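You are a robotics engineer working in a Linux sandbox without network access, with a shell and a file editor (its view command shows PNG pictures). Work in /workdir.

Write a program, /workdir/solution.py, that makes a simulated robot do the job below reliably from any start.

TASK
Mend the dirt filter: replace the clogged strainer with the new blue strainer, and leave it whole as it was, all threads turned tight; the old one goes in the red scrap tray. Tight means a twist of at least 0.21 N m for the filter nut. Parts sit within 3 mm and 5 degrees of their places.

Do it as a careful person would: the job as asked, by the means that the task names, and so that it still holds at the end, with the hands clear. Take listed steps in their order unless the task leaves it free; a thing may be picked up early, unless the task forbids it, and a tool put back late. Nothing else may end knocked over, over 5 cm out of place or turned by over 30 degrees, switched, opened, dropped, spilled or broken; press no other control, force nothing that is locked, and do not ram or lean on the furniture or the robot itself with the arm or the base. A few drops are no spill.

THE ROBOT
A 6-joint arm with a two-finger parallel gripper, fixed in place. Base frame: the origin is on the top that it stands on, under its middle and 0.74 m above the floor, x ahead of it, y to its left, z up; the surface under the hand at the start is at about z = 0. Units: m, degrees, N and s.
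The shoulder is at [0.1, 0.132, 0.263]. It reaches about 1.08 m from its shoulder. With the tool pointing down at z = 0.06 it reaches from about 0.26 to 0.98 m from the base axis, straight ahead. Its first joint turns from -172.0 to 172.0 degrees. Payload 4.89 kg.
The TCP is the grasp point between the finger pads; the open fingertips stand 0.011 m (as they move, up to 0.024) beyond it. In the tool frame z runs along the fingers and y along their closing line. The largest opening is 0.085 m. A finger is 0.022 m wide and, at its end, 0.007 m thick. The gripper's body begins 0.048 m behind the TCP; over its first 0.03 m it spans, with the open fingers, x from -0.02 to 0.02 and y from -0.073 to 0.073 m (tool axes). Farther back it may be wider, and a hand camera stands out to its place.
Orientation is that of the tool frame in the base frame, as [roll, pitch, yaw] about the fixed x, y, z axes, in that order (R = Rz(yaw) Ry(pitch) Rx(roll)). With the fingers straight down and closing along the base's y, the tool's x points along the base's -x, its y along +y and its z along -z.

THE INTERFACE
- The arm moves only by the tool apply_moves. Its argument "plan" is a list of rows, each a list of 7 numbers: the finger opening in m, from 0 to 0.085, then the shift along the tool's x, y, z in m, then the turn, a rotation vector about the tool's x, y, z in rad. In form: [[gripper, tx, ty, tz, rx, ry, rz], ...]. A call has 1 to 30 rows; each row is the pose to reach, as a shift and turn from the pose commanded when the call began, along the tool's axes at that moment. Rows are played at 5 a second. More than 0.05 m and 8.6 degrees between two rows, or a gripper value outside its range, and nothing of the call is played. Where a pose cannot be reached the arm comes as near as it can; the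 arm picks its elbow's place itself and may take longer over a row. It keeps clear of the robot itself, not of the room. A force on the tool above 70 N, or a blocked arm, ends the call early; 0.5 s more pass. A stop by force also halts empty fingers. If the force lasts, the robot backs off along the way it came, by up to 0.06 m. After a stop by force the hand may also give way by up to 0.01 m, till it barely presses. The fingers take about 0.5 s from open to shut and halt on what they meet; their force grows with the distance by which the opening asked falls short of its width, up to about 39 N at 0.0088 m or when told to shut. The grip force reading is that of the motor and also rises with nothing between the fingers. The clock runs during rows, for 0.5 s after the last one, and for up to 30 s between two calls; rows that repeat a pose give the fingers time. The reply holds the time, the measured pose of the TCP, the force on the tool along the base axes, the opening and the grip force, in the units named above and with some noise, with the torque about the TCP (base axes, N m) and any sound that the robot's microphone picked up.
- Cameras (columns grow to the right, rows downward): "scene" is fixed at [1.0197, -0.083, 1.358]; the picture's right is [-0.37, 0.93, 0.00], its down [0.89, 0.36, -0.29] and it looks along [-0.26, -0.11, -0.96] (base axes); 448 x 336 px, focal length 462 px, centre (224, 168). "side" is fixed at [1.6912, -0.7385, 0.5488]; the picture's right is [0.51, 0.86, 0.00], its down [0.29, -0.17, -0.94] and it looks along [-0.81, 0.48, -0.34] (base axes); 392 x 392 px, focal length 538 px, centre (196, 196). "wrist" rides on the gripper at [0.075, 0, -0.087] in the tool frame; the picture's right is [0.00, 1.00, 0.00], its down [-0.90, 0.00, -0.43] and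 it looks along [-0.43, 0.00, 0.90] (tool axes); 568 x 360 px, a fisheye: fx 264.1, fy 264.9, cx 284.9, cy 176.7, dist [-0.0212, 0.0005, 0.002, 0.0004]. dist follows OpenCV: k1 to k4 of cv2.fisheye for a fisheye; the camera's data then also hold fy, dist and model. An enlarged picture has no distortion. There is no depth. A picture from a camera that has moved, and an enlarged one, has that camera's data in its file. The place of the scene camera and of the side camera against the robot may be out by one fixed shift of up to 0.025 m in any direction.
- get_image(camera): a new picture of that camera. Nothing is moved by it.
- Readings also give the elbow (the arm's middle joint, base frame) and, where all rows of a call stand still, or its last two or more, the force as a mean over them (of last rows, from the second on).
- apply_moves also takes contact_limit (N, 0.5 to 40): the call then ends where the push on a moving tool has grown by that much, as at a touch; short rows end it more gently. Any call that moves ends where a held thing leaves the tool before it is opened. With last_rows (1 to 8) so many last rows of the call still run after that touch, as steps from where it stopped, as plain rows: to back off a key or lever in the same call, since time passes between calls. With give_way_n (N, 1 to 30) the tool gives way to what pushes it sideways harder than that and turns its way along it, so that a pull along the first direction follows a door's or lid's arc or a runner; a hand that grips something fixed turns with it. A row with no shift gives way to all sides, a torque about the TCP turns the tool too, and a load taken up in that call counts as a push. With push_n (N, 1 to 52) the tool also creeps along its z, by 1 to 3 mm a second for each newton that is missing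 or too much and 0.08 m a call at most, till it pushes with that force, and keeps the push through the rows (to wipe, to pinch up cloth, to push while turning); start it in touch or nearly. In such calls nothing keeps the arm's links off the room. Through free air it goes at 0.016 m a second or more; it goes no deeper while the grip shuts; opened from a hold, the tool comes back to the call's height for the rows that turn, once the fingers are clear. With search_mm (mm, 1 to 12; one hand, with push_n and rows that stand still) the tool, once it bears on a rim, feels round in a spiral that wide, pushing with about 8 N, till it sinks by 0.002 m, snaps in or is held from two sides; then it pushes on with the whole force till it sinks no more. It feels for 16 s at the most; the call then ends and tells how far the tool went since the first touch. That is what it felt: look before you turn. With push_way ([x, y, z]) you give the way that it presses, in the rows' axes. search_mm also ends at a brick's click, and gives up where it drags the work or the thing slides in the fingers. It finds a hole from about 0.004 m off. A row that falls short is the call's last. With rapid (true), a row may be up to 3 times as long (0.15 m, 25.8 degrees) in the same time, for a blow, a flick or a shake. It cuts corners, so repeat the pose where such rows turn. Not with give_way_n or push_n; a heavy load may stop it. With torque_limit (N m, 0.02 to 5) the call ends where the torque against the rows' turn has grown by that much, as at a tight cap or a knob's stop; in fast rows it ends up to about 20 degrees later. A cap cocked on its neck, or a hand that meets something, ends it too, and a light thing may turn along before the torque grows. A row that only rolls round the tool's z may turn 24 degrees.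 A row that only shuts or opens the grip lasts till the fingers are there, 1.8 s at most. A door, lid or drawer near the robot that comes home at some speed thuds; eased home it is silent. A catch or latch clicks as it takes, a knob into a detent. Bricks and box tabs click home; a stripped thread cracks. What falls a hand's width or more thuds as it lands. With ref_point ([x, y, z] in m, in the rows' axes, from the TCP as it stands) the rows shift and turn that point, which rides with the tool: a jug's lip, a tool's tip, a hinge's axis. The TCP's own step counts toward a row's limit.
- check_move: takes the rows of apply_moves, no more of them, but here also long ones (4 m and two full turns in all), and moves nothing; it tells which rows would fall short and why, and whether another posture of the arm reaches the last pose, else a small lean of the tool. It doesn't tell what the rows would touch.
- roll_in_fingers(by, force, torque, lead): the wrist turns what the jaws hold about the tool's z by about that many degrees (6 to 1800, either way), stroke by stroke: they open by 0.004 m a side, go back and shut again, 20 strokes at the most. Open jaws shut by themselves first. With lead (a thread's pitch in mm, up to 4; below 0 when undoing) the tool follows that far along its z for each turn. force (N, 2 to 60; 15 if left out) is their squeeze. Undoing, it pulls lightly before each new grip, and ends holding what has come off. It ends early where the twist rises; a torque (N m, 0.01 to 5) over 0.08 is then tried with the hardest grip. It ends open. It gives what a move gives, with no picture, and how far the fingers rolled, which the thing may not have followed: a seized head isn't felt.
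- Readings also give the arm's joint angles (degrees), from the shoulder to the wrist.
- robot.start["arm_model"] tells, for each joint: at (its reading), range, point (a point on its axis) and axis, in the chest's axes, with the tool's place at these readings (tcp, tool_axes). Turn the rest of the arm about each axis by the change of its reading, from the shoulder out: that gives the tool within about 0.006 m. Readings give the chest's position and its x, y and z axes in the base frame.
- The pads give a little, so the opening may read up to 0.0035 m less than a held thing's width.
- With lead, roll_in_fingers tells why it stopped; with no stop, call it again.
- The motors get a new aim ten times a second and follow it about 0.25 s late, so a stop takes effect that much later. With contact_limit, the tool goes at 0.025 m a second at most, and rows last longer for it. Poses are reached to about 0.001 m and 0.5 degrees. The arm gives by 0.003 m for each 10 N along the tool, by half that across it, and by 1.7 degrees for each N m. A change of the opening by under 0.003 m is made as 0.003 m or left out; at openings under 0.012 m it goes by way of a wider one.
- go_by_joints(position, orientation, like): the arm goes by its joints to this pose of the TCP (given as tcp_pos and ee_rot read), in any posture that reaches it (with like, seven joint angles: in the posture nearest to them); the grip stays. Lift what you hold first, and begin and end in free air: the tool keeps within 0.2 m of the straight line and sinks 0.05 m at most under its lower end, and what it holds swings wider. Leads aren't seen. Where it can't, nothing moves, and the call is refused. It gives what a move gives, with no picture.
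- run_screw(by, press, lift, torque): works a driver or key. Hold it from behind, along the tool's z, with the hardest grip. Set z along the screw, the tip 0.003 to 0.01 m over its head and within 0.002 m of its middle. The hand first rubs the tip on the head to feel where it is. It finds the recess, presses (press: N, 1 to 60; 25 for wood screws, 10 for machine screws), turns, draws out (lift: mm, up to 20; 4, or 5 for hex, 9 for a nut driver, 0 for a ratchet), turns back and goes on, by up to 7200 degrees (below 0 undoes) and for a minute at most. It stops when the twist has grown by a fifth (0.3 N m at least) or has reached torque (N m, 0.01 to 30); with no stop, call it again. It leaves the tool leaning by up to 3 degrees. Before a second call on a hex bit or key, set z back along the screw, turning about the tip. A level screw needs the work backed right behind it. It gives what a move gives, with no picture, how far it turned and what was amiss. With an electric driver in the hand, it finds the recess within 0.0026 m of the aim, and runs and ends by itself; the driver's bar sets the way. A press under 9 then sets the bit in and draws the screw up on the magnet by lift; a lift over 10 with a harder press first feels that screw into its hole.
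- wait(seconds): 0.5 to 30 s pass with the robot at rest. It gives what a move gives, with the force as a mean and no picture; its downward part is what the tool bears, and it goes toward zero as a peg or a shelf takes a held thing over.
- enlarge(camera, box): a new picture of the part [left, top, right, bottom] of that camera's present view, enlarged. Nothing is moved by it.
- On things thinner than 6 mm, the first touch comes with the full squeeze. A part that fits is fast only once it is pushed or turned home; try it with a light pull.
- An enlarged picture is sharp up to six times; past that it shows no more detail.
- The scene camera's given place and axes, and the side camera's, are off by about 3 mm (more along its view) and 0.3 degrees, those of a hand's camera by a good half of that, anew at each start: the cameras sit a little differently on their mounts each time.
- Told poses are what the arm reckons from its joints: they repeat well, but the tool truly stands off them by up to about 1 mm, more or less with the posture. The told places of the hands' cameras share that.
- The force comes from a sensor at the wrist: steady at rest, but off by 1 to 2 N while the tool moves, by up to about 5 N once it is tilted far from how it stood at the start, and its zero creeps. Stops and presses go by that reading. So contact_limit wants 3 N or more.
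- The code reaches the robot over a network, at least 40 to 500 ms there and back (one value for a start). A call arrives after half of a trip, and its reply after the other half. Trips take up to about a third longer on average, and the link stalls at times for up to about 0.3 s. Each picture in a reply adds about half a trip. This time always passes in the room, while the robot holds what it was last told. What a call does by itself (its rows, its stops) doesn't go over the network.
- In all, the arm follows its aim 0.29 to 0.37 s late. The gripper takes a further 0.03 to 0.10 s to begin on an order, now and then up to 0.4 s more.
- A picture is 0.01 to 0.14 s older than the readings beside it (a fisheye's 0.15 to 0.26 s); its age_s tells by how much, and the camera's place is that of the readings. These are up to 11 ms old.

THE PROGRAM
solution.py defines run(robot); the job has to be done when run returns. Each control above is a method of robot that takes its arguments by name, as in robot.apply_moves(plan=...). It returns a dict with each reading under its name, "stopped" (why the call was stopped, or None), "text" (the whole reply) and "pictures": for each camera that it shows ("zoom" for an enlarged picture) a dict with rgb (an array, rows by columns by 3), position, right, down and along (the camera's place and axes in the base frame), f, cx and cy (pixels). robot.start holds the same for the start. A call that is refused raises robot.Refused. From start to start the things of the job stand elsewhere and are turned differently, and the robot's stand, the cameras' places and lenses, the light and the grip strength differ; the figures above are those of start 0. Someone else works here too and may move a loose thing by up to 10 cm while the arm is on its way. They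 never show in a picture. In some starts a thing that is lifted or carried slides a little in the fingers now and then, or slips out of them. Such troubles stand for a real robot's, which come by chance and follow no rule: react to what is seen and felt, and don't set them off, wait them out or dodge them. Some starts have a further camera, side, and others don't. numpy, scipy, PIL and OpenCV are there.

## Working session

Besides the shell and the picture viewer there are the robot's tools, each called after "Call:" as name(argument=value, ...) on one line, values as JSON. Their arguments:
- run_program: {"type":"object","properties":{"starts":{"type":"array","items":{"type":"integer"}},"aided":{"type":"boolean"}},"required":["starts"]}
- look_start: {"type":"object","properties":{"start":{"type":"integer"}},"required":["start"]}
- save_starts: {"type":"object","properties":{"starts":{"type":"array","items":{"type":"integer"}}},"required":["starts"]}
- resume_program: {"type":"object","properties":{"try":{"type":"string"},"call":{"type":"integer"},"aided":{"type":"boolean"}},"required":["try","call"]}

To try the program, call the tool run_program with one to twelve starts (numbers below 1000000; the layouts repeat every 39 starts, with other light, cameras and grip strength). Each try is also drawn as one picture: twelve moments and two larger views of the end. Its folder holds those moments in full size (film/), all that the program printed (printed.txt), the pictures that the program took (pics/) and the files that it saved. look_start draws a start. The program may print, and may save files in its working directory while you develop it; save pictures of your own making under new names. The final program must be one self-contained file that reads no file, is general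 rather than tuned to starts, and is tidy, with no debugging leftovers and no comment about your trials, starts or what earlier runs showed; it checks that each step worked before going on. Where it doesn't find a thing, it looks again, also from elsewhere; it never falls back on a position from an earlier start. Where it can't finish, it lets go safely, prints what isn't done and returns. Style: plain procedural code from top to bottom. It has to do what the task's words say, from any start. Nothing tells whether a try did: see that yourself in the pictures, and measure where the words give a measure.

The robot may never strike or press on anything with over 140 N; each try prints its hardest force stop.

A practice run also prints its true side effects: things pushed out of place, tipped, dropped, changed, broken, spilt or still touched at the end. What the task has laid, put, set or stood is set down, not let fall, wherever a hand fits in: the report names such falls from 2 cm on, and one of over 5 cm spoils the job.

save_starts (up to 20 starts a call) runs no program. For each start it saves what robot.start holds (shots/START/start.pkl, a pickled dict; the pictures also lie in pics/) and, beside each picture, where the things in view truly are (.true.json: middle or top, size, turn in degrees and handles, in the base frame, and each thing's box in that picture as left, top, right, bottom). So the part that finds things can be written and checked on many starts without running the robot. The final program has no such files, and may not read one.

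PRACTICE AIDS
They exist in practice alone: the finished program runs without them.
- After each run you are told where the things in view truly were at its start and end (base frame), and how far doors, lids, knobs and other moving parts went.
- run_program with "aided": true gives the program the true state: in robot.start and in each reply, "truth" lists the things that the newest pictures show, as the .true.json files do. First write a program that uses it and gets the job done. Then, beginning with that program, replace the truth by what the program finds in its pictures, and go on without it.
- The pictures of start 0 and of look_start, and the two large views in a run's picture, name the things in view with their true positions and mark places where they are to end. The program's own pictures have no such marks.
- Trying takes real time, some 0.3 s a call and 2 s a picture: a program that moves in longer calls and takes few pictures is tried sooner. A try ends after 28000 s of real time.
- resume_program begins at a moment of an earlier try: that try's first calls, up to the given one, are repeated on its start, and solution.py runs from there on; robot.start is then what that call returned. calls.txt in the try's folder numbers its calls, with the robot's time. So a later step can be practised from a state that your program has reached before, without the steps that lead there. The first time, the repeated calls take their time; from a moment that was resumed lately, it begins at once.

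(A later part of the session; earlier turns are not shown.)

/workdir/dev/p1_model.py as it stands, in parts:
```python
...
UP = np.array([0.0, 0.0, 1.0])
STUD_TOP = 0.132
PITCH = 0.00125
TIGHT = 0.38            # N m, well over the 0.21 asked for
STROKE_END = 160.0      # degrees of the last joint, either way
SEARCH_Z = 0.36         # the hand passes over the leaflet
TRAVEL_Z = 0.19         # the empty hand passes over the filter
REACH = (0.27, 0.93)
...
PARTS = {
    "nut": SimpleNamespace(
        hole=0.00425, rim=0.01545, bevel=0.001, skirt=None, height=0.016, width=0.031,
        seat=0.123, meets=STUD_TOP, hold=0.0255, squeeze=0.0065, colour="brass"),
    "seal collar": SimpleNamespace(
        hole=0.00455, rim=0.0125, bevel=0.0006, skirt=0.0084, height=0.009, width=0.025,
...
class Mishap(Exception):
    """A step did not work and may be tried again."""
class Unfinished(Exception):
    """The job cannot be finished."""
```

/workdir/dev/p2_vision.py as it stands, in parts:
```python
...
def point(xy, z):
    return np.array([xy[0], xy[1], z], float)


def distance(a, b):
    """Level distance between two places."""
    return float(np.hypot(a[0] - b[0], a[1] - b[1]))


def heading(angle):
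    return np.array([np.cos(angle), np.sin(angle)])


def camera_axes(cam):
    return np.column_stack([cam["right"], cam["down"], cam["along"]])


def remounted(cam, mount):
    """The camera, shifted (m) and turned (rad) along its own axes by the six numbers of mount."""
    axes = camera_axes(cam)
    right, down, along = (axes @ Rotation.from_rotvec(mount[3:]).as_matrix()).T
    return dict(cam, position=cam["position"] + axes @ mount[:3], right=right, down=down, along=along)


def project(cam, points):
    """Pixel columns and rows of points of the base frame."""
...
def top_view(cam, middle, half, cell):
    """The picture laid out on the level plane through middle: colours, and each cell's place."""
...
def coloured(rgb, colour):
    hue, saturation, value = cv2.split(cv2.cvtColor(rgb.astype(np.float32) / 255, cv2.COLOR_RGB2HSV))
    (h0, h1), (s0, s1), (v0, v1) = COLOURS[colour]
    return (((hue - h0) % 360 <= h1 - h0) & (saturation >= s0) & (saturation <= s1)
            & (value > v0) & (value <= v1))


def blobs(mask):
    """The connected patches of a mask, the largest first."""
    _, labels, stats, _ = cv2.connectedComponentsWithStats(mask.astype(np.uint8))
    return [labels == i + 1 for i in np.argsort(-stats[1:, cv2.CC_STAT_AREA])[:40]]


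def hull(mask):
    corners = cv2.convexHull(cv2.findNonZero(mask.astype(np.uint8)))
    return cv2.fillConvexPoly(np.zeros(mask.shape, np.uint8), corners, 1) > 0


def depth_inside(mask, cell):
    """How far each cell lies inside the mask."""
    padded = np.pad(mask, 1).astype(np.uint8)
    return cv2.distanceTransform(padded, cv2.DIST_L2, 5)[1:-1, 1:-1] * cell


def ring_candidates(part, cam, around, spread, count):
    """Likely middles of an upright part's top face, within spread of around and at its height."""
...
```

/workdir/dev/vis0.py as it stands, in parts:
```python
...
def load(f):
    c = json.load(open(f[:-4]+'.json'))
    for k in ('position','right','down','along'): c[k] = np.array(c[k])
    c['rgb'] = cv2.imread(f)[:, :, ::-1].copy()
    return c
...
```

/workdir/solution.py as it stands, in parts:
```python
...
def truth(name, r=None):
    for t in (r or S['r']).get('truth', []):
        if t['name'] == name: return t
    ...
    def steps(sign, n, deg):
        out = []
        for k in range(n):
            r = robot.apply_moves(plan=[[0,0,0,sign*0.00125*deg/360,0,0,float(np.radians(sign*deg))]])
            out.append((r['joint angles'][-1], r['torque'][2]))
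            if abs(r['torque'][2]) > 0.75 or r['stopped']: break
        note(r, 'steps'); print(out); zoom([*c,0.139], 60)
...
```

```bash
cd /workdir
cat > dev/p3_motion.py <<'EOF'
# ---------------------------------------------------------------- moving

def note(bot, reply):
    """Keep the readings of a reply."""
    bot.reply = reply
    bot.tcp = np.array(reply["tcp_pos"], float)
    bot.axes = Rotation.from_euler("xyz", reply["ee_rot"], degrees=True).as_matrix()
    bot.roll = reply["joint angles"][-1]


def pointing_down(yaw):
    """Tool axes with the fingers straight down and the camera standing out towards yaw (rad)."""
    return Rotation.from_euler("xyz", [np.pi, 0, yaw]).as_matrix()


def present_yaw(bot):
    return np.arctan2(bot.axes[1, 0], bot.axes[0, 0])


def inward_yaw(place):
    """The yaw that has the camera on the robot's side of a place."""
    return np.arctan2(place[1], place[0]) + np.pi


def within_reach(place):
    radius = max(np.hypot(place[0], place[1]), 1e-6)
    return np.array(place[:2]) * np.clip(radius, *REACH) / radius


def play(bot, rows, **limits):
    """Play rows and tell whether the call was stopped. A part lost on the way is a mishap."""
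    note(bot, bot.robot.apply_moves(plan=[[float(x) for x in row] for row in rows], **limits))
    bot.gap = rows[-1][0]
    if bot.held and bot.reply["finger_gap"] < bot.gap + 0.0015:
        name, bot.held = bot.held, None
        bot.places[name] = point(bot.tcp, 0.0)
        raise Mishap(f"the {name} slipped out of the fingers")
    return bool(bot.reply["stopped"])


def move(bot, target, axes=None, gap=None, step=0.04, contact=None):
    """Move the TCP along a straight line. With contact (N), tell whether it touched on the way."""
    axes = pointing_down(present_yaw(bot)) if axes is None else axes
    gap = bot.gap if gap is None else gap
    limits = {"contact_limit": contact} if contact else {}
    while True:
        shift = bot.axes.T @ (target - bot.tcp)
        turn = Rotation.from_matrix(bot.axes.T @ axes).as_rotvec()
        count = int(max(np.linalg.norm(shift) / step, np.degrees(np.linalg.norm(turn)) / 8.3)) + 1
        rows = [[gap, *shift * k / count, *turn * k / count] for k in range(1, min(count, 30) + 1)]
        if play(bot, rows, **limits):
            if contact:
                return True
            raise Mishap("a move was stopped: " + bot.reply["stopped"])
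        if count <= 30:
            return False


def settle(bot, target, axes):
    """Move, and correct till the TCP stands close over the target."""
    for _ in range(4):
        move(bot, target, axes)
        if distance(bot.tcp, target) < 0.0003:
            return
    if np.linalg.norm(bot.tcp - target) > 0.002:
        raise Mishap("the hand does not get to its place")


def rise(bot, z):
    if bot.tcp[2] < z - 0.002:
        move(bot, point(bot.tcp, z), step=0.03)


def travel(bot, target, yaw, gap=None):
    """Go over the filter and the parts, hand down, to a point in free air."""
    overhang = (bot.grasp.top[2] + PARTS[bot.held].height + 0.012) if bot.held else 0.0
    clear_z = max(TRAVEL_Z, STUD_TOP + overhang)
    far = distance(bot.tcp, target) > 0.01
    if far:
        rise(bot, clear_z)
    roll = bot.roll - (np.degrees(yaw - present_yaw(bot)) + 180) % 360 + 180
    if abs(roll - bot.roll) > 50 or abs(roll) > 165:
        roll_to(bot, np.clip((roll + 180) % 360 - 180, -120, 120))
    if far and target[2] < clear_z - 0.002:
        move(bot, point(target, clear_z), pointing_down(yaw), gap)
    move(bot, target, pointing_down(yaw), gap)


def roll_rows(gap, degrees, start=(0, 0, 0), shift=(0, 0, 0), pivot=(0, 0, 0), pace=23.5):
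    """Rows that roll the tool about the line through pivot while it shifts on from start."""
    count = int(abs(degrees) / pace) + 1
    rows = []
    for share in np.arange(1, count + 1) / count:
        turn = np.radians(degrees) * share * UP
        swing = pivot - Rotation.from_rotvec(turn).apply(pivot)
        rows.append([gap, *(start + share * np.array(shift) + swing), *turn])
    return rows


def roll_to(bot, roll):
    """Roll the hand in free air till its last joint reads roll."""
    if play(bot, roll_rows(bot.gap, roll - bot.roll)):
        raise Mishap("a roll of the hand was stopped: " + bot.reply["stopped"])


def set_jaws(bot, gap):
    play(bot, [[gap, 0, 0, 0, 0, 0, 0]])


def close_on(bot, name):
    """Grip a part and check by the opening that it is between the pads."""
    part = PARTS[name]
    set_jaws(bot, part.width - part.squeeze)
    if abs(bot.reply["finger_gap"] - part.width) > 0.003:
        set_jaws(bot, part.width + 0.02)
        raise Mishap(f"the fingers did not close on the {name}")
    bot.held = name
    bot.grasp = SimpleNamespace(top=(part.hold - part.height) * UP, axis=-UP)


def let_go(bot):
    """Open the fingers round the held part, and keep where it was left."""
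    name = bot.held
    bot.places[name] = held_foot(bot)
    bot.held = None
    set_jaws(bot, PARTS[name].width + 0.016)


def held_foot(bot):
    """The middle of the held part's foot in the base frame."""
    return bot.tcp + bot.axes @ (bot.grasp.top - PARTS[bot.held].height * bot.grasp.axis)


def pose_for(bot, foot, yaw):
    """The TCP's place and axes that have the held part upright with its foot at foot."""
    axes = pointing_down(yaw)
    lean = np.cross(axes @ bot.grasp.axis, UP)
    axes = Rotation.from_rotvec(lean).as_matrix() @ axes
    return foot - axes @ (bot.grasp.top - PARTS[bot.held].height * bot.grasp.axis), axes


EOF
cat > dev/p4_find.py <<'EOF'
# ---------------------------------------------------------------- finding things

def wide_look(bot):
    return remounted(bot.robot.get_image(camera="wrist")["pictures"]["wrist"], bot.mount)


def close_look(bot, middle, half):
    """An enlarged wrist picture of what lies within half of a point."""
    lens = bot.lens
    right, down, along = (bot.axes @ camera_axes(lens)).T
    cam = dict(lens, position=bot.tcp + bot.axes @ lens["position"], right=right, down=down, along=along)
    u, v = project(cam, middle + half * np.array([[1, 0, 0], [-1, 0, 0], [0, 1, 0], [0, -1, 0], [0, 0, -0.5]]))
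    rows, columns = lens["rgb"].shape[:2]
    side = int(np.clip(1.1 * max(np.ptp(u), np.ptp(v)), 60, rows - 40))
    left = int(np.clip((u.min() + u.max() - side) / 2, 0, columns - side))
    top = int(np.clip((v.min() + v.max() - side) / 2, 0, rows - side))
    reply = bot.robot.enlarge(camera="wrist", box=[left, top, left + side, top + side])
    return remounted(reply["pictures"]["zoom"], bot.mount)


def see_part(bot, name, foot, spread=0.008, rises=(0.0,), on_stud=False):
    """Look closely for an upright part with its foot near foot; gives its foot, or None."""
    part = PARTS[name]
    top = foot + part.height * UP
    fit = measure_ring(part, close_look(bot, top, part.rim + spread + 0.004), top, spread, rises, on_stud)
    return fit and fit.top - part.height * UP


def read_scene(bot, cam):
    """Rough places of the mat, the filter, the scrap tray and the blue strainer, where they show."""
    cell = 0.004
    seen = {}
    rgb, places = top_view(cam, np.zeros(3), 1.15, cell)
    mats = blobs(cv2.medianBlur(coloured(rgb, "mat").astype(np.uint8), 5))
    if not mats:
        return seen
    mat = hull(mats[0])
    seen["mat"] = places[mat].mean(axis=0)
    near_mat = depth_inside(~mat, cell) < 0.3

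    def at_height(mask, z):
        sight = places[mask].mean(axis=0) - cam["position"]
        return cam["position"] + sight * (1 - z / cam["position"][2])

    brass = coloured(rgb, "yellow") & (depth_inside(mat, cell) > 0.02)
    if brass.sum() * cell ** 2 > 0.0005:
        seen["filter"] = at_height(brass, 0.07)
    reds = blobs(coloured(rgb, "red") & near_mat)
    if reds and reds[0].sum() * cell ** 2 > 0.004:
        seen["scrap tray"] = at_height(hull(reds[0]), 0.015)
    white = cv2.blur(coloured(rgb, "white").astype(np.float32), (21, 21))
    blues = [blob for blob in blobs(cv2.dilate((coloured(rgb, "blue") & near_mat & ~mat).astype(np.uint8), None))
             if 0.0006 < blob.sum() * cell ** 2 < 0.005]
    if blues:
        best = max(blues, key=lambda blob: blob.sum() * white[blob].mean())
        seen["blue strainer"] = at_height(best, 0.045)
    return seen


def hint(bot, thing):
    """Where the scene camera has a thing, now or else when it last saw it; None if it never did."""
    bot.hints.update(read_scene(bot, bot.robot.get_image(camera="scene")["pictures"]["scene"]))
    return bot.hints[thing] + bot.scene_shift if thing in bot.hints else None


def viewpoints(first, middle, radius):
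    """Places to look from: the likeliest one, if there is one, then a ring round middle."""
    ring = [middle[:2] + radius * heading(inward_yaw(middle) + k * np.pi / 3) for k in (0, 3, -1, 1, -2, 2)]
    return [within_reach(place) for place in ([] if first is None else [first]) + ring]


def hunt(bot, name, places, foot_z=0.0):
    """Look down from over each place in turn for an upright part; gives its foot, or None."""
    part = PARTS[name]
    for place in places:
        rise(bot, SEARCH_Z - 0.1)
        rise(bot, SEARCH_Z if bot.tcp[2] > TRAVEL_Z + 0.08 else 0.0)
        travel(bot, point(place, SEARCH_Z), inward_yaw(place), gap=0.085)
        around = point(place, foot_z + part.height)
        for top in ring_candidates(part, wide_look(bot), around, 0.22, 4):
            foot = see_part(bot, name, top - part.height * UP, 0.012, (0.0, 0.008))
            if foot is not None and abs(foot[2] - foot_z) < 0.016:
                return foot
    return None


def find_filter(bot):
    """Find the nut on the filter, first in the scene picture and then from above."""
    bot.hints.update(read_scene(bot, bot.robot.start["pictures"]["scene"]))
    rise(bot, SEARCH_Z)
    if "filter" not in bot.hints:
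        move(bot, point(within_reach(bot.tcp * 0.6), SEARCH_Z + 0.05))
        hint(bot, "filter")
    middle = bot.hints.get("mat", bot.tcp)
    foot = hunt(bot, "nut", viewpoints(bot.hints.get("filter", middle), middle, 0.2), PARTS["nut"].seat)
    if foot is None:
        raise Unfinished("the filter was not found")
    bot.stud = foot[:2]
    bot.yaw = inward_yaw(foot)
    if "filter" in bot.hints and distance(foot, bot.hints["filter"]) < 0.05:
        bot.scene_shift = point(foot - bot.hints["filter"], 0.0)


def calibrate(bot):
    """See the nut from several sides, and solve for the stud's place and the camera's true mount."""
    nut = PARTS["nut"]
    top_z = nut.seat + nut.height
    views = []
    for z, roll in ((0.27, None), (0.175, None), (0.175, -110.0), (0.175, 70.0), (0.175, STROKE_END)):
        if roll is None:
            travel(bot, point(bot.stud, z), bot.yaw, gap=0.07)
        else:
            roll_to(bot, roll)
        top = point(bot.stud, top_z)
        cam = close_look(bot, top, nut.rim + 0.012)
        fit = measure_ring(nut, cam, top, 0.01, (0.0, 0.004, -0.004))
        if fit:
            views.append((cam, camera_axes(cam).T @ (fit.top - cam["position"])))
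    if len(views) < 4:
        raise Mishap("the nut was not seen well enough")

    def misses(q):
        out = [q[:3] / 0.002, q[3:6] / 0.0035, [(q[8] - top_z) / 0.0005]]
        for cam, seen in views:
            cam = remounted(cam, q[:6])
            miss = camera_axes(cam).T @ (q[6:] - cam["position"]) - seen
            range_ = np.linalg.norm(seen)
            along = miss @ seen / range_
            out += [(miss - along * seen / range_) / 0.00015, [along / (0.03 * range_ ** 2)]]
        return np.concatenate(out)

    result = least_squares(misses, [0, 0, 0, 0, 0, 0, *bot.stud, top_z], x_scale=0.001, loss="soft_l1")
    if np.abs(result.fun[7:]).max() > 6:
        raise Mishap("the views of the nut do not agree")
    bot.mount += result.x[:6]
    bot.stud = result.x[6:8]
    bot.places["nut"] = result.x[6:] - nut.height * UP


def free_spot(bot):
    """A clear place on the mat, near the filter, where a part can wait."""
    cell = 0.003
    away = -heading(bot.yaw)
    left = heading(bot.yaw - np.pi / 2)
    for offset in (0.05 * away, 0.1 * left, 0.18 * away):
        travel(bot, point(within_reach(bot.stud + offset), 0.3), bot.yaw, gap=0.085)
        rgb, places = top_view(wide_look(bot), point(bot.stud, 0.0), 0.45, cell)
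        room = depth_inside(cv2.medianBlur(coloured(rgb, "mat").astype(np.uint8), 5), cell)
        offsets = places[..., :2] - bot.stud
        from_filter = np.linalg.norm(offsets, axis=2)
        radius = np.linalg.norm(places, axis=2)
        usable = (from_filter > 0.16) & (radius > REACH[0] + 0.05) & (radius < REACH[1] - 0.04)
        # The forearm passes on the right of the hand, so the left is the roomier side.
        cost = from_filter - 0.3 * offsets @ left + 8 * np.maximum(0.075 - room, 0)
        cost[~usable | (room < 0.055)] = np.inf
        if np.isfinite(cost.min()):
            return places[np.unravel_index(cost.argmin(), cost.shape)]
    raise Unfinished("there is no free place on the mat")


def see_scrap_tray(bot):
    """A point well inside the scrap tray, if the wrist camera shows the tray; else None."""
    cell = 0.002
    rgb, places = top_view(wide_look(bot), point(bot.tcp, 0.02), 0.3, cell)
    reds = blobs(coloured(rgb, "red"))
    if not reds or reds[0].sum() * cell ** 2 < 0.005:
        return None
    room = depth_inside(hull(reds[0]), cell)
    if room.max() < 0.04:
        return None
    return point(places[room > room.max() - 0.01].mean(axis=0), 0.004)


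def is_seated(bot, name):
    """Whether a part sits in its place on the stud, as seen from above it."""
    part = PARTS[name]
    travel(bot, point(bot.stud, 0.175), present_yaw(bot), gap=max(bot.gap, part.width + 0.02))
    foot = see_part(bot, name, point(bot.stud, part.seat), on_stud=name != "nut")
    return foot is not None and distance(foot, bot.stud) < 0.002 and abs(foot[2] - part.seat) < 0.0025


def locate(bot, name):
    """The foot of a loose part, measured from close above it, wherever it has got to."""
    part = PARTS[name]
    foot = bot.places.get(name)
    for _ in range(3):
        if foot is not None:
            over_filter = distance(foot, bot.stud) < 0.13
            look_z = 0.175 if over_filter else max(0.105, foot[2] + part.height + 0.05)
            travel(bot, point(foot, look_z), bot.yaw, gap=part.width + 0.024)
            on_stud = distance(foot, bot.stud) < 0.01
            if on_stud:
                seen = see_part(bot, name, point(bot.stud, part.seat), 0.008, (0.0, 0.006, 0.012), True)
            else:
                seen = see_part(bot, name, foot, 0.012, (0.0, 0.005))
            if seen is not None:
                bot.places[name] = seen
                return seen
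        first = hint(bot, name) if foot is None else foot
        foot = hunt(bot, name, viewpoints(first, bot.stud if first is None else first, 0.22))
    raise Unfinished(f"the {name} was not found")


def check_grasp(bot):
    """Measure how the held part lies in the hand, and tell whether that is squarely enough."""
    part = PARTS[bot.held]
    top = bot.tcp + bot.axes @ bot.grasp.top
    fit = measure_ring(part, close_look(bot, top, part.rim + 0.012), top, 0.008,
                       (0.0, -0.004, -0.008, -0.012, 0.004), may_lean=True)
    if fit is None:
        return False
    axis = bot.axes.T @ fit.axis
    lean = np.degrees(np.arccos(min(-axis[2], 1.0)))
    bot.grasp = SimpleNamespace(top=bot.axes.T @ (fit.top - bot.tcp), axis=axis if lean > 1.5 else -UP)
    sunk = bot.grasp.top[2] - (part.hold - part.height)
    return lean < 3 and abs(bot.grasp.top[0]) < 0.003 and sunk < 0.25 * part.height


EOF
cat > dev/p5_job.py <<'EOF'
# ---------------------------------------------------------------- handling parts

def pick_up(bot, name):
    """Find a part, on the stud or elsewhere, and grip it."""
    part = PARTS[name]
    foot = locate(bot, name)
    axes = pointing_down(bot.yaw)
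    settle(bot, point(foot, foot[2] + max(part.height + 0.03, part.hold + 0.012)), axes)
    if move(bot, foot + part.hold * UP, axes, step=0.005, contact=6):
        raise Mishap(f"the fingers met something on their way down to the {name}")
    close_on(bot, name)


def carry(bot, foot):
    """Lift the held part clear of the stud and take it over a place, still at that height."""
    yaw = present_yaw(bot)
    top_of_way = STUD_TOP + 0.012
    if held_foot(bot)[2] < top_of_way - 0.002:
        move(bot, bot.tcp + (top_of_way - held_foot(bot)[2]) * UP, bot.axes, step=0.025)
    move(bot, *pose_for(bot, point(foot, top_of_way), yaw), step=0.03)


def set_down(bot, foot):
    """Lower the held part till it stands, and let go of it."""
    yaw = present_yaw(bot)
    check_grasp(bot)
    move(bot, *pose_for(bot, foot + 0.01 * UP, yaw), step=0.03)
    if not move(bot, *pose_for(bot, foot - 0.008 * UP, yaw), step=0.004, contact=4):
        raise Mishap(f"the {bot.held} found nothing to stand on")
    let_go(bot)


def put_aside(bot, name):
    """Stand the held part on its place on the mat, and see that it stands there."""
    carry(bot, bot.spots[name])
    set_down(bot, bot.spots[name])
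    locate(bot, name)


def put_in_scrap(bot, name):
    """Stand the held part in the scrap tray, and see that it is there."""
    for _ in range(3):
        carry(bot, within_reach(bot.scrap))
        seen = see_scrap_tray(bot)
        if seen is not None and distance(seen, bot.tcp) < 0.05:
            break
        bot.scrap = hint(bot, "scrap tray") if seen is None else seen
    else:
        raise Mishap("the scrap tray was not seen")
    bot.scrap = seen
    carry(bot, within_reach(seen))
    set_down(bot, point(within_reach(seen), seen[2]))
    if distance(locate(bot, name), seen) > 0.035:
        raise Mishap(f"the {name} is not in the scrap tray")


def present_to_stud(bot, name, roll=None):
    """Bring the held part squarely over the stud, to just above where its close fit begins."""
    part = PARTS[name]
    source = point(bot.places[name], 0.0)
    carry(bot, bot.stud)
    if roll is not None:
        roll_to(bot, roll)
    yaw = present_yaw(bot)
    if not check_grasp(bot):
        carry(bot, source)
        set_down(bot, source)
        raise Mishap(f"the {name} did not lie squarely in the fingers")
    if part.meets < STUD_TOP:
        if move(bot, *pose_for(bot, point(bot.stud, part.meets + 0.004), yaw), step=0.005, contact=6):
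            raise Mishap(f"the {name} met something on its way down")
    settle(bot, *pose_for(bot, point(bot.stud, part.meets + 0.003), yaw))
    return yaw


def put_on_stud(bot, name):
    """Slide the held part down the stud to its seat, let go, and see that it sits there."""
    part = PARTS[name]
    yaw = present_to_stud(bot, name)
    aim = point(bot.stud, part.seat - 0.005)
    for force in (6, 10, 14):
        touched = move(bot, *pose_for(bot, aim, yaw), step=0.004, contact=force)
        short = held_foot(bot)[2] - part.seat
        if not touched or short < 0.0015:
            break
        if held_foot(bot)[2] > part.meets - 0.003:
            raise Mishap(f"the {name} does not go over the stud")
        aim = point(held_foot(bot), aim[2])
    if not touched or short > 0.015:
        raise Mishap(f"the {name} does not come home")
    let_go(bot)
    if not is_seated(bot, name):
        raise Mishap(f"the {name} does not sit in its place")


def back_off(bot):
    """After a mishap, go straight up into free air."""
    try:
        rise(bot, TRAVEL_Z + 0.02)
    except Mishap as mishap:
        print(mishap)


def retry(bot, step, *args):
    """Do a step, starting it anew after each mishap."""
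    for _ in range(8):
        try:
            return step(bot, *args)
        except Mishap as mishap:
            print(f"{mishap}; trying again")
            back_off(bot)
    raise Unfinished("a step kept failing")


def transfer(bot, name, deliver):
    if bot.held != name:
        pick_up(bot, name)
    deliver(bot, name)


# ---------------------------------------------------------------- the nut

def reach_round_nut(bot, roll, z):
    """With the fingers open round the nut, roll the hand to roll and centre it on the stud."""
    for _ in range(3):
        if abs(roll - bot.roll) > 2:
            roll_to(bot, roll)
        if distance(bot.tcp, bot.stud) < 0.0005 and abs(bot.tcp[2] - z) < 0.0007:
            return
        move(bot, point(bot.stud, z), step=0.01)


def stroke(bot, degrees, press, gap, pivot=(0, 0, 0), pace=23.5, **limits):
    """Turn the nut with the jaws at gap, following its lead and pressing (m, down) on top of it."""
    lead = PITCH * degrees / 360
    rows = roll_rows(gap, degrees, shift=(0, 0, lead + press), pivot=pivot, pace=pace)
    return play(bot, [[gap, 0, 0, 0, 0, 0, 0]] * (gap != bot.gap) + rows + [rows[-1]] * 2, **limits)


def release_nut(bot, press):
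    """Take the press off the nut and open the fingers round it."""
    bot.held = None
    play(bot, [[gap, 0, 0, -press, 0, 0, 0] for gap in (bot.gap, PARTS["nut"].width + 0.012)])


def undo_nut(bot):
    """Unscrew the nut stroke by stroke, pulling lightly, and end holding it."""
    nut = PARTS["nut"]
    pull = 0.002
    z = bot.places["nut"][2] + nut.hold
    move(bot, point(bot.stud, max(bot.tcp[2], z + 0.02)), gap=nut.width + 0.014)
    if move(bot, point(bot.stud, z), step=0.005, contact=6):
        raise Mishap("the fingers met something on their way down to the nut")
    for count in range(14):
        reach_round_nut(bot, STROKE_END, z)
        before = bot.tcp[2]
        if stroke(bot, -STROKE_END - bot.roll, -pull, nut.width - (0.012 if count == 0 else nut.squeeze)):
            release_nut(bot, 0.0)
            raise Mishap("a stroke on the nut was stopped")
        if bot.reply["finger_gap"] < nut.width - 0.003:
            raise Mishap("the nut is not between the fingers")
        risen = bot.tcp[2] - before
        if risen > PITCH * 2 * STROKE_END / 360 + pull / 2:
            if not move(bot, bot.tcp + 0.008 * UP, bot.axes, step=0.003, contact=5):
                close_on(bot, "nut")
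                return
            release_nut(bot, 0.0)
        else:
            release_nut(bot, -pull)
        z += min(risen, PITCH)
        bot.places["nut"] = point(bot.stud, z - nut.hold)
    raise Unfinished("the nut does not come off")


def take_nut_off(bot):
    if bot.on_thread:
        undo_nut(bot)
        bot.on_thread = False
        move(bot, bot.tcp + 0.012 * UP, bot.axes)
        roll_to(bot, bot.roll - np.degrees(bot.yaw - present_yaw(bot)) % 360 + 360)
    transfer(bot, "nut", put_aside)


def start_nut(bot, name):
    """Set the held nut on the stud and turn it till a light pull shows that the thread has taken."""
    nut = PARTS[name]
    yaw = present_to_stud(bot, name, -STROKE_END)
    touched = move(bot, *pose_for(bot, point(bot.stud, STUD_TOP - 0.007), yaw), step=0.003, contact=4)
    if not touched or held_foot(bot)[2] < STUD_TOP - 0.005:
        raise Mishap("the nut did not meet the stud")
    pivot = point(bot.grasp.top, 0.0)
    if stroke(bot, STROKE_END - bot.roll, 0.0015, bot.gap, pivot, torque_limit=0.15):
        stroke(bot, -STROKE_END - bot.roll, 0.0, bot.gap, pivot)
        raise Mishap("the nut binds on the first turn")
    before = bot.tcp[2]
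    play(bot, [[bot.gap, 0, 0, -0.004 * share, 0, 0, 0] for share in (0.5, 1, 1)])
    if bot.tcp[2] - before > 0.0015:
        raise Mishap("the thread did not take")
    bot.places[name] = point(bot.stud, held_foot(bot)[2])
    release_nut(bot, -0.0025)
    bot.on_thread = True


def twist(bot):
    """The twist (N m) on the tool about the upright, from a few readings at rest."""
    readings = [bot.reply["torque"][2]]
    for _ in range(2):
        note(bot, bot.robot.wait(seconds=0.5))
        readings.append(bot.reply["torque"][2])
    return float(np.mean(readings))


def tighten_nut(bot):
    """Run the nut down in long strokes, then turn it tight in small steps."""
    nut = PARTS["nut"]
    press = 0.001
    z = bot.places["nut"][2] + nut.hold
    for _ in range(14):
        reach_round_nut(bot, -STROKE_END, z)
        before = bot.tcp[2]
        near_home = z - nut.hold - nut.seat < 0.002
        snug = stroke(bot, 280 if near_home else STROKE_END - bot.roll, press, nut.width - nut.squeeze,
                      pace=11 if near_home else 23.5, torque_limit=0.12)
        z += bot.tcp[2] - before
        bot.places["nut"] = point(bot.stud, z - nut.hold)
        snug = snug or bot.reply["torque"][2] > 0.14
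        release_nut(bot, 0.0 if snug else press)
        if snug and turn_tight(bot, z):
            return
    raise Unfinished("the nut does not come tight")


def turn_tight(bot, z):
    """Turn the nut by small steps in the hardest grip; tell whether it has come tight."""
    reach_round_nut(bot, min(bot.roll, 70.0), z)
    zero = twist(bot)
    set_jaws(bot, 0.0)
    greatest = 0.0
    while bot.roll < STROKE_END:
        degrees = 3.0 if greatest > 0.2 else 6.0
        play(bot, roll_rows(0.0, degrees, shift=(0, 0, PITCH * degrees / 360)))
        felt = bot.reply["torque"][2] - zero
        if felt > TIGHT - 0.08:
            felt = twist(bot) - zero
        # The pads ride over the knurl where the grip is too weak for more.
        if felt > TIGHT or felt < greatest - 0.1:
            greatest = max(greatest, felt)
            break
        greatest = max(greatest, felt)
    release_nut(bot, 0.0)
    return greatest > TIGHT - 0.08


def put_nut_on(bot):
    if not bot.on_thread:
        transfer(bot, "nut", start_nut)
    tighten_nut(bot)
    rise(bot, 0.175)
    if not is_seated(bot, "nut"):
        raise Unfinished("the nut is tight but does not sit in its place")


# ---------------------------------------------------------------- the job

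def begin(robot):
    """The record of what is known of the robot and the parts."""
    bot = SimpleNamespace(robot=robot, gap=0.085, held=None, grasp=None, mount=np.zeros(6), stud=None, yaw=None,
                          on_thread=True, hints={}, scene_shift=np.zeros(3), places={}, spots={}, scrap=None)
    note(bot, robot.start)
    cam = robot.start["pictures"]["wrist"]
    bot.lens = dict(cam, position=bot.axes.T @ (cam["position"] - bot.tcp),
                    **{way: bot.axes.T @ cam[way] for way in ("right", "down", "along")})
    return bot


def give_up(bot):
    """Stand a held part somewhere safe and lift the hand clear."""
    try:
        if bot.held:
            spot = bot.spots.get(bot.held, bot.spots.get("nut"))
            carry(bot, spot)
            set_down(bot, spot)
    except Mishap as mishap:
        print(mishap)
    back_off(bot)


def run(robot):
    bot = begin(robot)
    doing = "finding the filter"
    try:
        retry(bot, find_filter)
        bot.spots["nut"] = retry(bot, free_spot)
        retry(bot, calibrate)

        doing = "taking off the nut"
        retry(bot, take_nut_off)
        for name in ("seal collar", "bowl", "ring magnet"):
            doing = f"taking off the {name}"
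            bot.spots[name] = retry(bot, free_spot)
            bot.places[name] = point(bot.stud, PARTS[name].seat)
            retry(bot, transfer, name, put_aside)

        doing = "scrapping the clogged strainer"
        bot.scrap = hint(bot, "scrap tray")
        bot.places["clogged strainer"] = point(bot.stud, PARTS["clogged strainer"].seat)
        retry(bot, transfer, "clogged strainer", put_in_scrap)

        for name in ("blue strainer", "ring magnet", "bowl", "seal collar"):
            doing = f"putting on the {name}"
            retry(bot, transfer, name, put_on_stud)
        doing = "putting on the nut"
        retry(bot, put_nut_on)
        rise(bot, 0.3)
        print("Done: the blue strainer is in, the nut is tight and the clogged strainer is in the scrap tray.")
    except (Unfinished, Mishap, robot.Refused) as trouble:
        print(f"Not done: {doing}, and all that comes after it ({trouble}).")
        give_up(bot)
EOF
cat > dev/wrap.py <<'EOF'


# ================= development logging (not part of the final program)
import functools as _ft
np.set_printoptions(precision=4, suppress=True, linewidth=220)
_LOG = []
def _say(s):
    _LOG.append(s)
class _Proxy:
    def __init__(self, robot):
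        self._r = robot; self.start = robot.start; self.Refused = robot.Refused; self.n = 0; self.truth = {}
    def __getattr__(self, k):
        f = getattr(self._r, k)
        def call(**kw):
            try:
                r = f(**kw)
            except self._r.Refused as e:
                _say(f'REFUSED {k} {e}'); raise
            self.n += 1
            if k in ('enlarge', 'get_image'):
                tr = [(t['name'], t.get('centre'), t.get('yaw'), t.get('tilt')) for t in r.get('truth', [])]
                ch = [t for t in tr if self.truth.get(t[0]) != t]; self.truth.update({t[0]: t for t in tr})
                _say(f"  #{self.n} {k} {kw} {ch or ''}")
            else:
                ex = [l for l in r['text'].split('\n') if l.split(':')[0] not in ('time','tcp_pos','ee_rot','contact_force','torque','finger_gap','finger_force','joint angles','elbow','chest position','chest axes','mean force') and not l.startswith('joints allow')]
                _say(f"  #{self.n} t={r['time']} n={len(kw.get('plan', []))} p={r['tcp_pos']} r={r['ee_rot']} j7={r['joint angles'][-1]} F={r.get('mean force', r['contact_force'])} Tz={r['torque'][2]} g={r['finger_gap']} ff={r['finger_force']} {ex or ''}")
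            return r
        return call
def _trace(name):
    f = globals()[name]
    @_ft.wraps(f)
    def g(bot, *a, **k):
        args = [x.__name__ if callable(x) else x for x in a if isinstance(x, (str, np.ndarray, float)) or callable(x)]
        _say(f'> {name} {args}')
        try:
            r = f(bot, *a, **k)
        except Exception as e:
            _say(f'! {name}: {type(e).__name__} {e}'); raise
        extra = {'check_grasp': lambda: vars(bot.grasp), 'calibrate': lambda: (bot.mount*1000, bot.places['nut'])}.get(name, str)()
        if r is not None or extra: _say(f'< {name} {r} {extra}')
        return r
    globals()[name] = g
for _n in _TRACED:
    if _n in globals(): _trace(_n)
_mr = measure_ring
def measure_ring(*a, **k):
    r = _mr(*a, **k); _say(f'    ring {None if r is None else (r.top, np.round(np.degrees(r.axis[:2]),1), round(r.quality,2))}'); return r
_print = print
def print(*a):
    _say('PRINT ' + ' '.join(map(str, a))); _print(*a)
_run = run
def run(robot):
    try:
        _run(_Proxy(robot))
    finally:
        open('log.txt', 'w').write('\n'.join(_LOG) + '\n')
EOF
cat > dev/build.sh <<'EOF'
#!/bin/bash
cd /workdir/dev
cat p1_model.py p2_vision.py p3_motion.py p4_find.py p5_job.py > ../solution.py
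if [ "$1" = dev ]; then
  echo "_TRACED = 'find_filter calibrate free_spot see_scrap_tray is_seated locate hunt hint check_grasp pick_up carry set_down put_aside put_in_scrap present_to_stud put_on_stud undo_nut start_nut tighten_nut turn_tight twist back_off give_up stand_up find_lying choose_yaw'.split()" >> ../solution.py
  cat wrap.py >> ../solution.py
  [ -n "$2" ] && cat $2 >> ../solution.py
fi
python3 -m py_compile ../solution.py && wc -l ../solution.py; rm -rf ../__pycache__
EOF
chmod +x dev/build.sh; dev/build.sh dev
cat > dev/t2.py <<'EOF'
import pickle, json, glob
exec(open('p1_model.py').read()); exec(open('p2_vision.py').read()); exec(open('p4_find.py').read())
np.set_printoptions(precision=0, suppress=True, linewidth=200)
for s in list(range(20))+[39,40]:
    st = pickle.load(open(f'../shots/{s}/start.pkl','rb')); th={}
    for f in glob.glob(f'../shots/{s}/pics/*.true.json'):
        for t in json.load(open(f))['things']: th[t['name']]=np.array(t.get('centre',t.get('top')))
    seen = read_scene(None, st['pictures']['scene'])
    print(s, [(k, (seen[k]-th[n])[:2]*1e3 if k in seen else None) for k,n in (('filter','filter nut'),('scrap tray','scrap'),('blue strainer','blue strainer'))])
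EOF
cd dev; python3 t2.py
```

```text
986 ../solution.py
0 [('filter', array([10., -0.])), ('scrap tray', array([-18.,  -6.])), ('blue strainer', None)]
1 [('filter', array([-25.,  24.])), ('scrap tray', array([-10., -15.])), ('blue strainer', None)]
2 [('filter', array([ 8., 11.])), ('scrap tray', array([ 3., 15.])), ('blue strainer', None)]
3 [('filter', array([ 6., 12.])), ('scrap tray', array([-0., 13.])), ('blue strainer', array([-2., 13.]))]
4 [('filter', array([ 1., 13.])), ('scrap tray', array([-9., 12.])), ('blue strainer', array([-14.,  17.]))]
5 [('filter', array([-19.,   3.])), ('scrap tray', array([-13.,   9.])), ('blue strainer', None)]
6 [('filter', array([22., -1.])), ('scrap tray', array([ 19., -18.])), ('blue strainer', None)]
7 [('filter', array([ 5., 41.])), ('scrap tray', array([ 5., 18.])), ('blue strainer', None)]
8 [('filter', array([-19., -11.])), ('scrap tray', array([-25.,  -9.])), ('blue strainer', None)]
9 [('filter', array([ 6., 24.])), ('scrap tray', array([-3.,  6.])), ('blue strainer', None)]
10 [('filter', array([3., 6.])), ('scrap tray', array([ -6., -10.])), ('blue strainer', array([-10.,  -3.]))]
11 [('filter', array([ 19., -26.])), ('scrap tray', array([  6., -15.])), ('blue strainer', None)]
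12 [('filter', array([ 9., -1.])), ('scrap tray', array([ 18., -15.])), ('blue strainer', None)]
13 [('filter', array([23., 18.])), ('scrap tray', array([14., -5.])), ('blue strainer', None)]
14 [('filter', array([  9., -20.])), ('scrap tray', array([ -1., -23.])), ('blue strainer', array([ -1., -17.]))]
15 [('filter', array([16.,  5.])), ('scrap tray', array([13.,  0.])), ('blue strainer', array([9., 4.]))]
16 [('filter', array([17., -7.])), ('scrap tray', array([ -1., -23.])), ('blue strainer', array([  9., -20.]))]
17 [('filter', array([-6.,  8.])), ('scrap tray', array([-20.,   2.])), ('blue strainer', array([-22.,   6.]))]
18 [('filter', array([ 7., -4.])), ('scrap tray', array([ 10., -26.])), ('blue strainer', array([ -1., -23.]))]
19 [('filter', array([ 12., -18.])), ('scrap tray', array([  9., -12.])), ('blue strainer', array([ 2., -8.]))]
39 [('filter', array([18., 14.])), ('scrap tray', array([ 5., 13.])), ('blue strainer', None)]
40 [('filter', array([30.,  8.])), ('scrap tray', array([ 22., -13.])), ('blue strainer', array([ 17., -10.]))]
```

```bash
cd /workdir && ls dev runs && cat dev/build.sh && cat dev/wrap.py
```

```text
dev:
build.sh
cal0.py
col.py
e1.py
e2.py
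e3.py
e4.py
e5.py
e6.py
geo.py
lib.py
p1_model.py
p2_vision.py
p3_motion.py
p4_find.py
p5_job.py
t1.py
t2.py
vis0.py
wrap.py

runs:
002_start0
004_start0
005_start0
006_start0
007_start0
008_start0
009_start1
009_start10
009_start16
009_start7
#!/bin/bash
cd /workdir/dev
cat p1_model.py p2_vision.py p3_motion.py p4_find.py p5_job.py > ../solution.py
if [ "$1" = dev ]; then
  echo "_TRACED = 'find_filter calibrate free_spot see_scrap_tray is_seated locate hunt hint check_grasp pick_up carry set_down put_aside put_in_scrap present_to_stud put_on_stud undo_nut start_nut tighten_nut turn_tight twist back_off give_up stand_up find_lying choose_yaw'.split()" >> ../solution.py
  cat wrap.py >> ../solution.py
  [ -n "$2" ] && cat $2 >> ../solution.py
fi
python3 -m py_compile ../solution.py && wc -l ../solution.py; rm -rf ../__pycache__


# ================= development logging (not part of the final program)
import functools as _ft
np.set_printoptions(precision=4, suppress=True, linewidth=220)
_LOG = []
def _say(s):
    _LOG.append(s)
class _Proxy:
    def __init__(self, robot):
        self._r = robot; self.start = robot.start; self.Refused = robot.Refused; self.n = 0; self.truth = {}
    def __getattr__(self, k):
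        f = getattr(self._r, k)
        def call(**kw):
            try:
                r = f(**kw)
            except self._r.Refused as e:
                _say(f'REFUSED {k} {e}'); raise
            self.n += 1
            if k in ('enlarge', 'get_image'):
                tr = [(t['name'], t.get('centre'), t.get('yaw'), t.get('tilt')) for t in r.get('truth', [])]
                ch = [t for t in tr if self.truth.get(t[0]) != t]; self.truth.update({t[0]: t for t in tr})
                _say(f"  #{self.n} {k} {kw} {ch or ''}")
            else:
                ex = [l for l in r['text'].split('\n') if l.split(':')[0] not in ('time','tcp_pos','ee_rot','contact_force','torque','finger_gap','finger_force','joint angles','elbow','chest position','chest axes','mean force') and not l.startswith('joints allow')]
                _say(f"  #{self.n} t={r['time']} n={len(kw.get('plan', []))} p={r['tcp_pos']} r={r['ee_rot']} j7={r['joint angles'][-1]} F={r.get('mean force', r['contact_force'])} Tz={r['torque'][2]} g={r['finger_gap']} ff={r['finger_force']} {ex or ''}")
            return r
        return call
def _trace(name):
    f = globals()[name]
    @_ft.wraps(f)
    def g(bot, *a, **k):
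        args = [x.__name__ if callable(x) else x for x in a if isinstance(x, (str, np.ndarray, float)) or callable(x)]
        _say(f'> {name} {args}')
        try:
            r = f(bot, *a, **k)
        except Exception as e:
            _say(f'! {name}: {type(e).__name__} {e}'); raise
        extra = {'check_grasp': lambda: vars(bot.grasp), 'calibrate': lambda: (bot.mount*1000, bot.places['nut'])}.get(name, str)()
        if r is not None or extra: _say(f'< {name} {r} {extra}')
        return r
    globals()[name] = g
for _n in _TRACED:
    if _n in globals(): _trace(_n)
_mr = measure_ring
def measure_ring(*a, **k):
    r = _mr(*a, **k); _say(f'    ring {None if r is None else (r.top, np.round(np.degrees(r.axis[:2]),1), round(r.quality,2))}'); return r
_print = print
def print(*a):
    _say('PRINT ' + ' '.join(map(str, a))); _print(*a)
_run = run
def run(robot):
    try:
        _run(_Proxy(robot))
    finally:
        open('log.txt', 'w').write('\n'.join(_LOG) + '\n')
```

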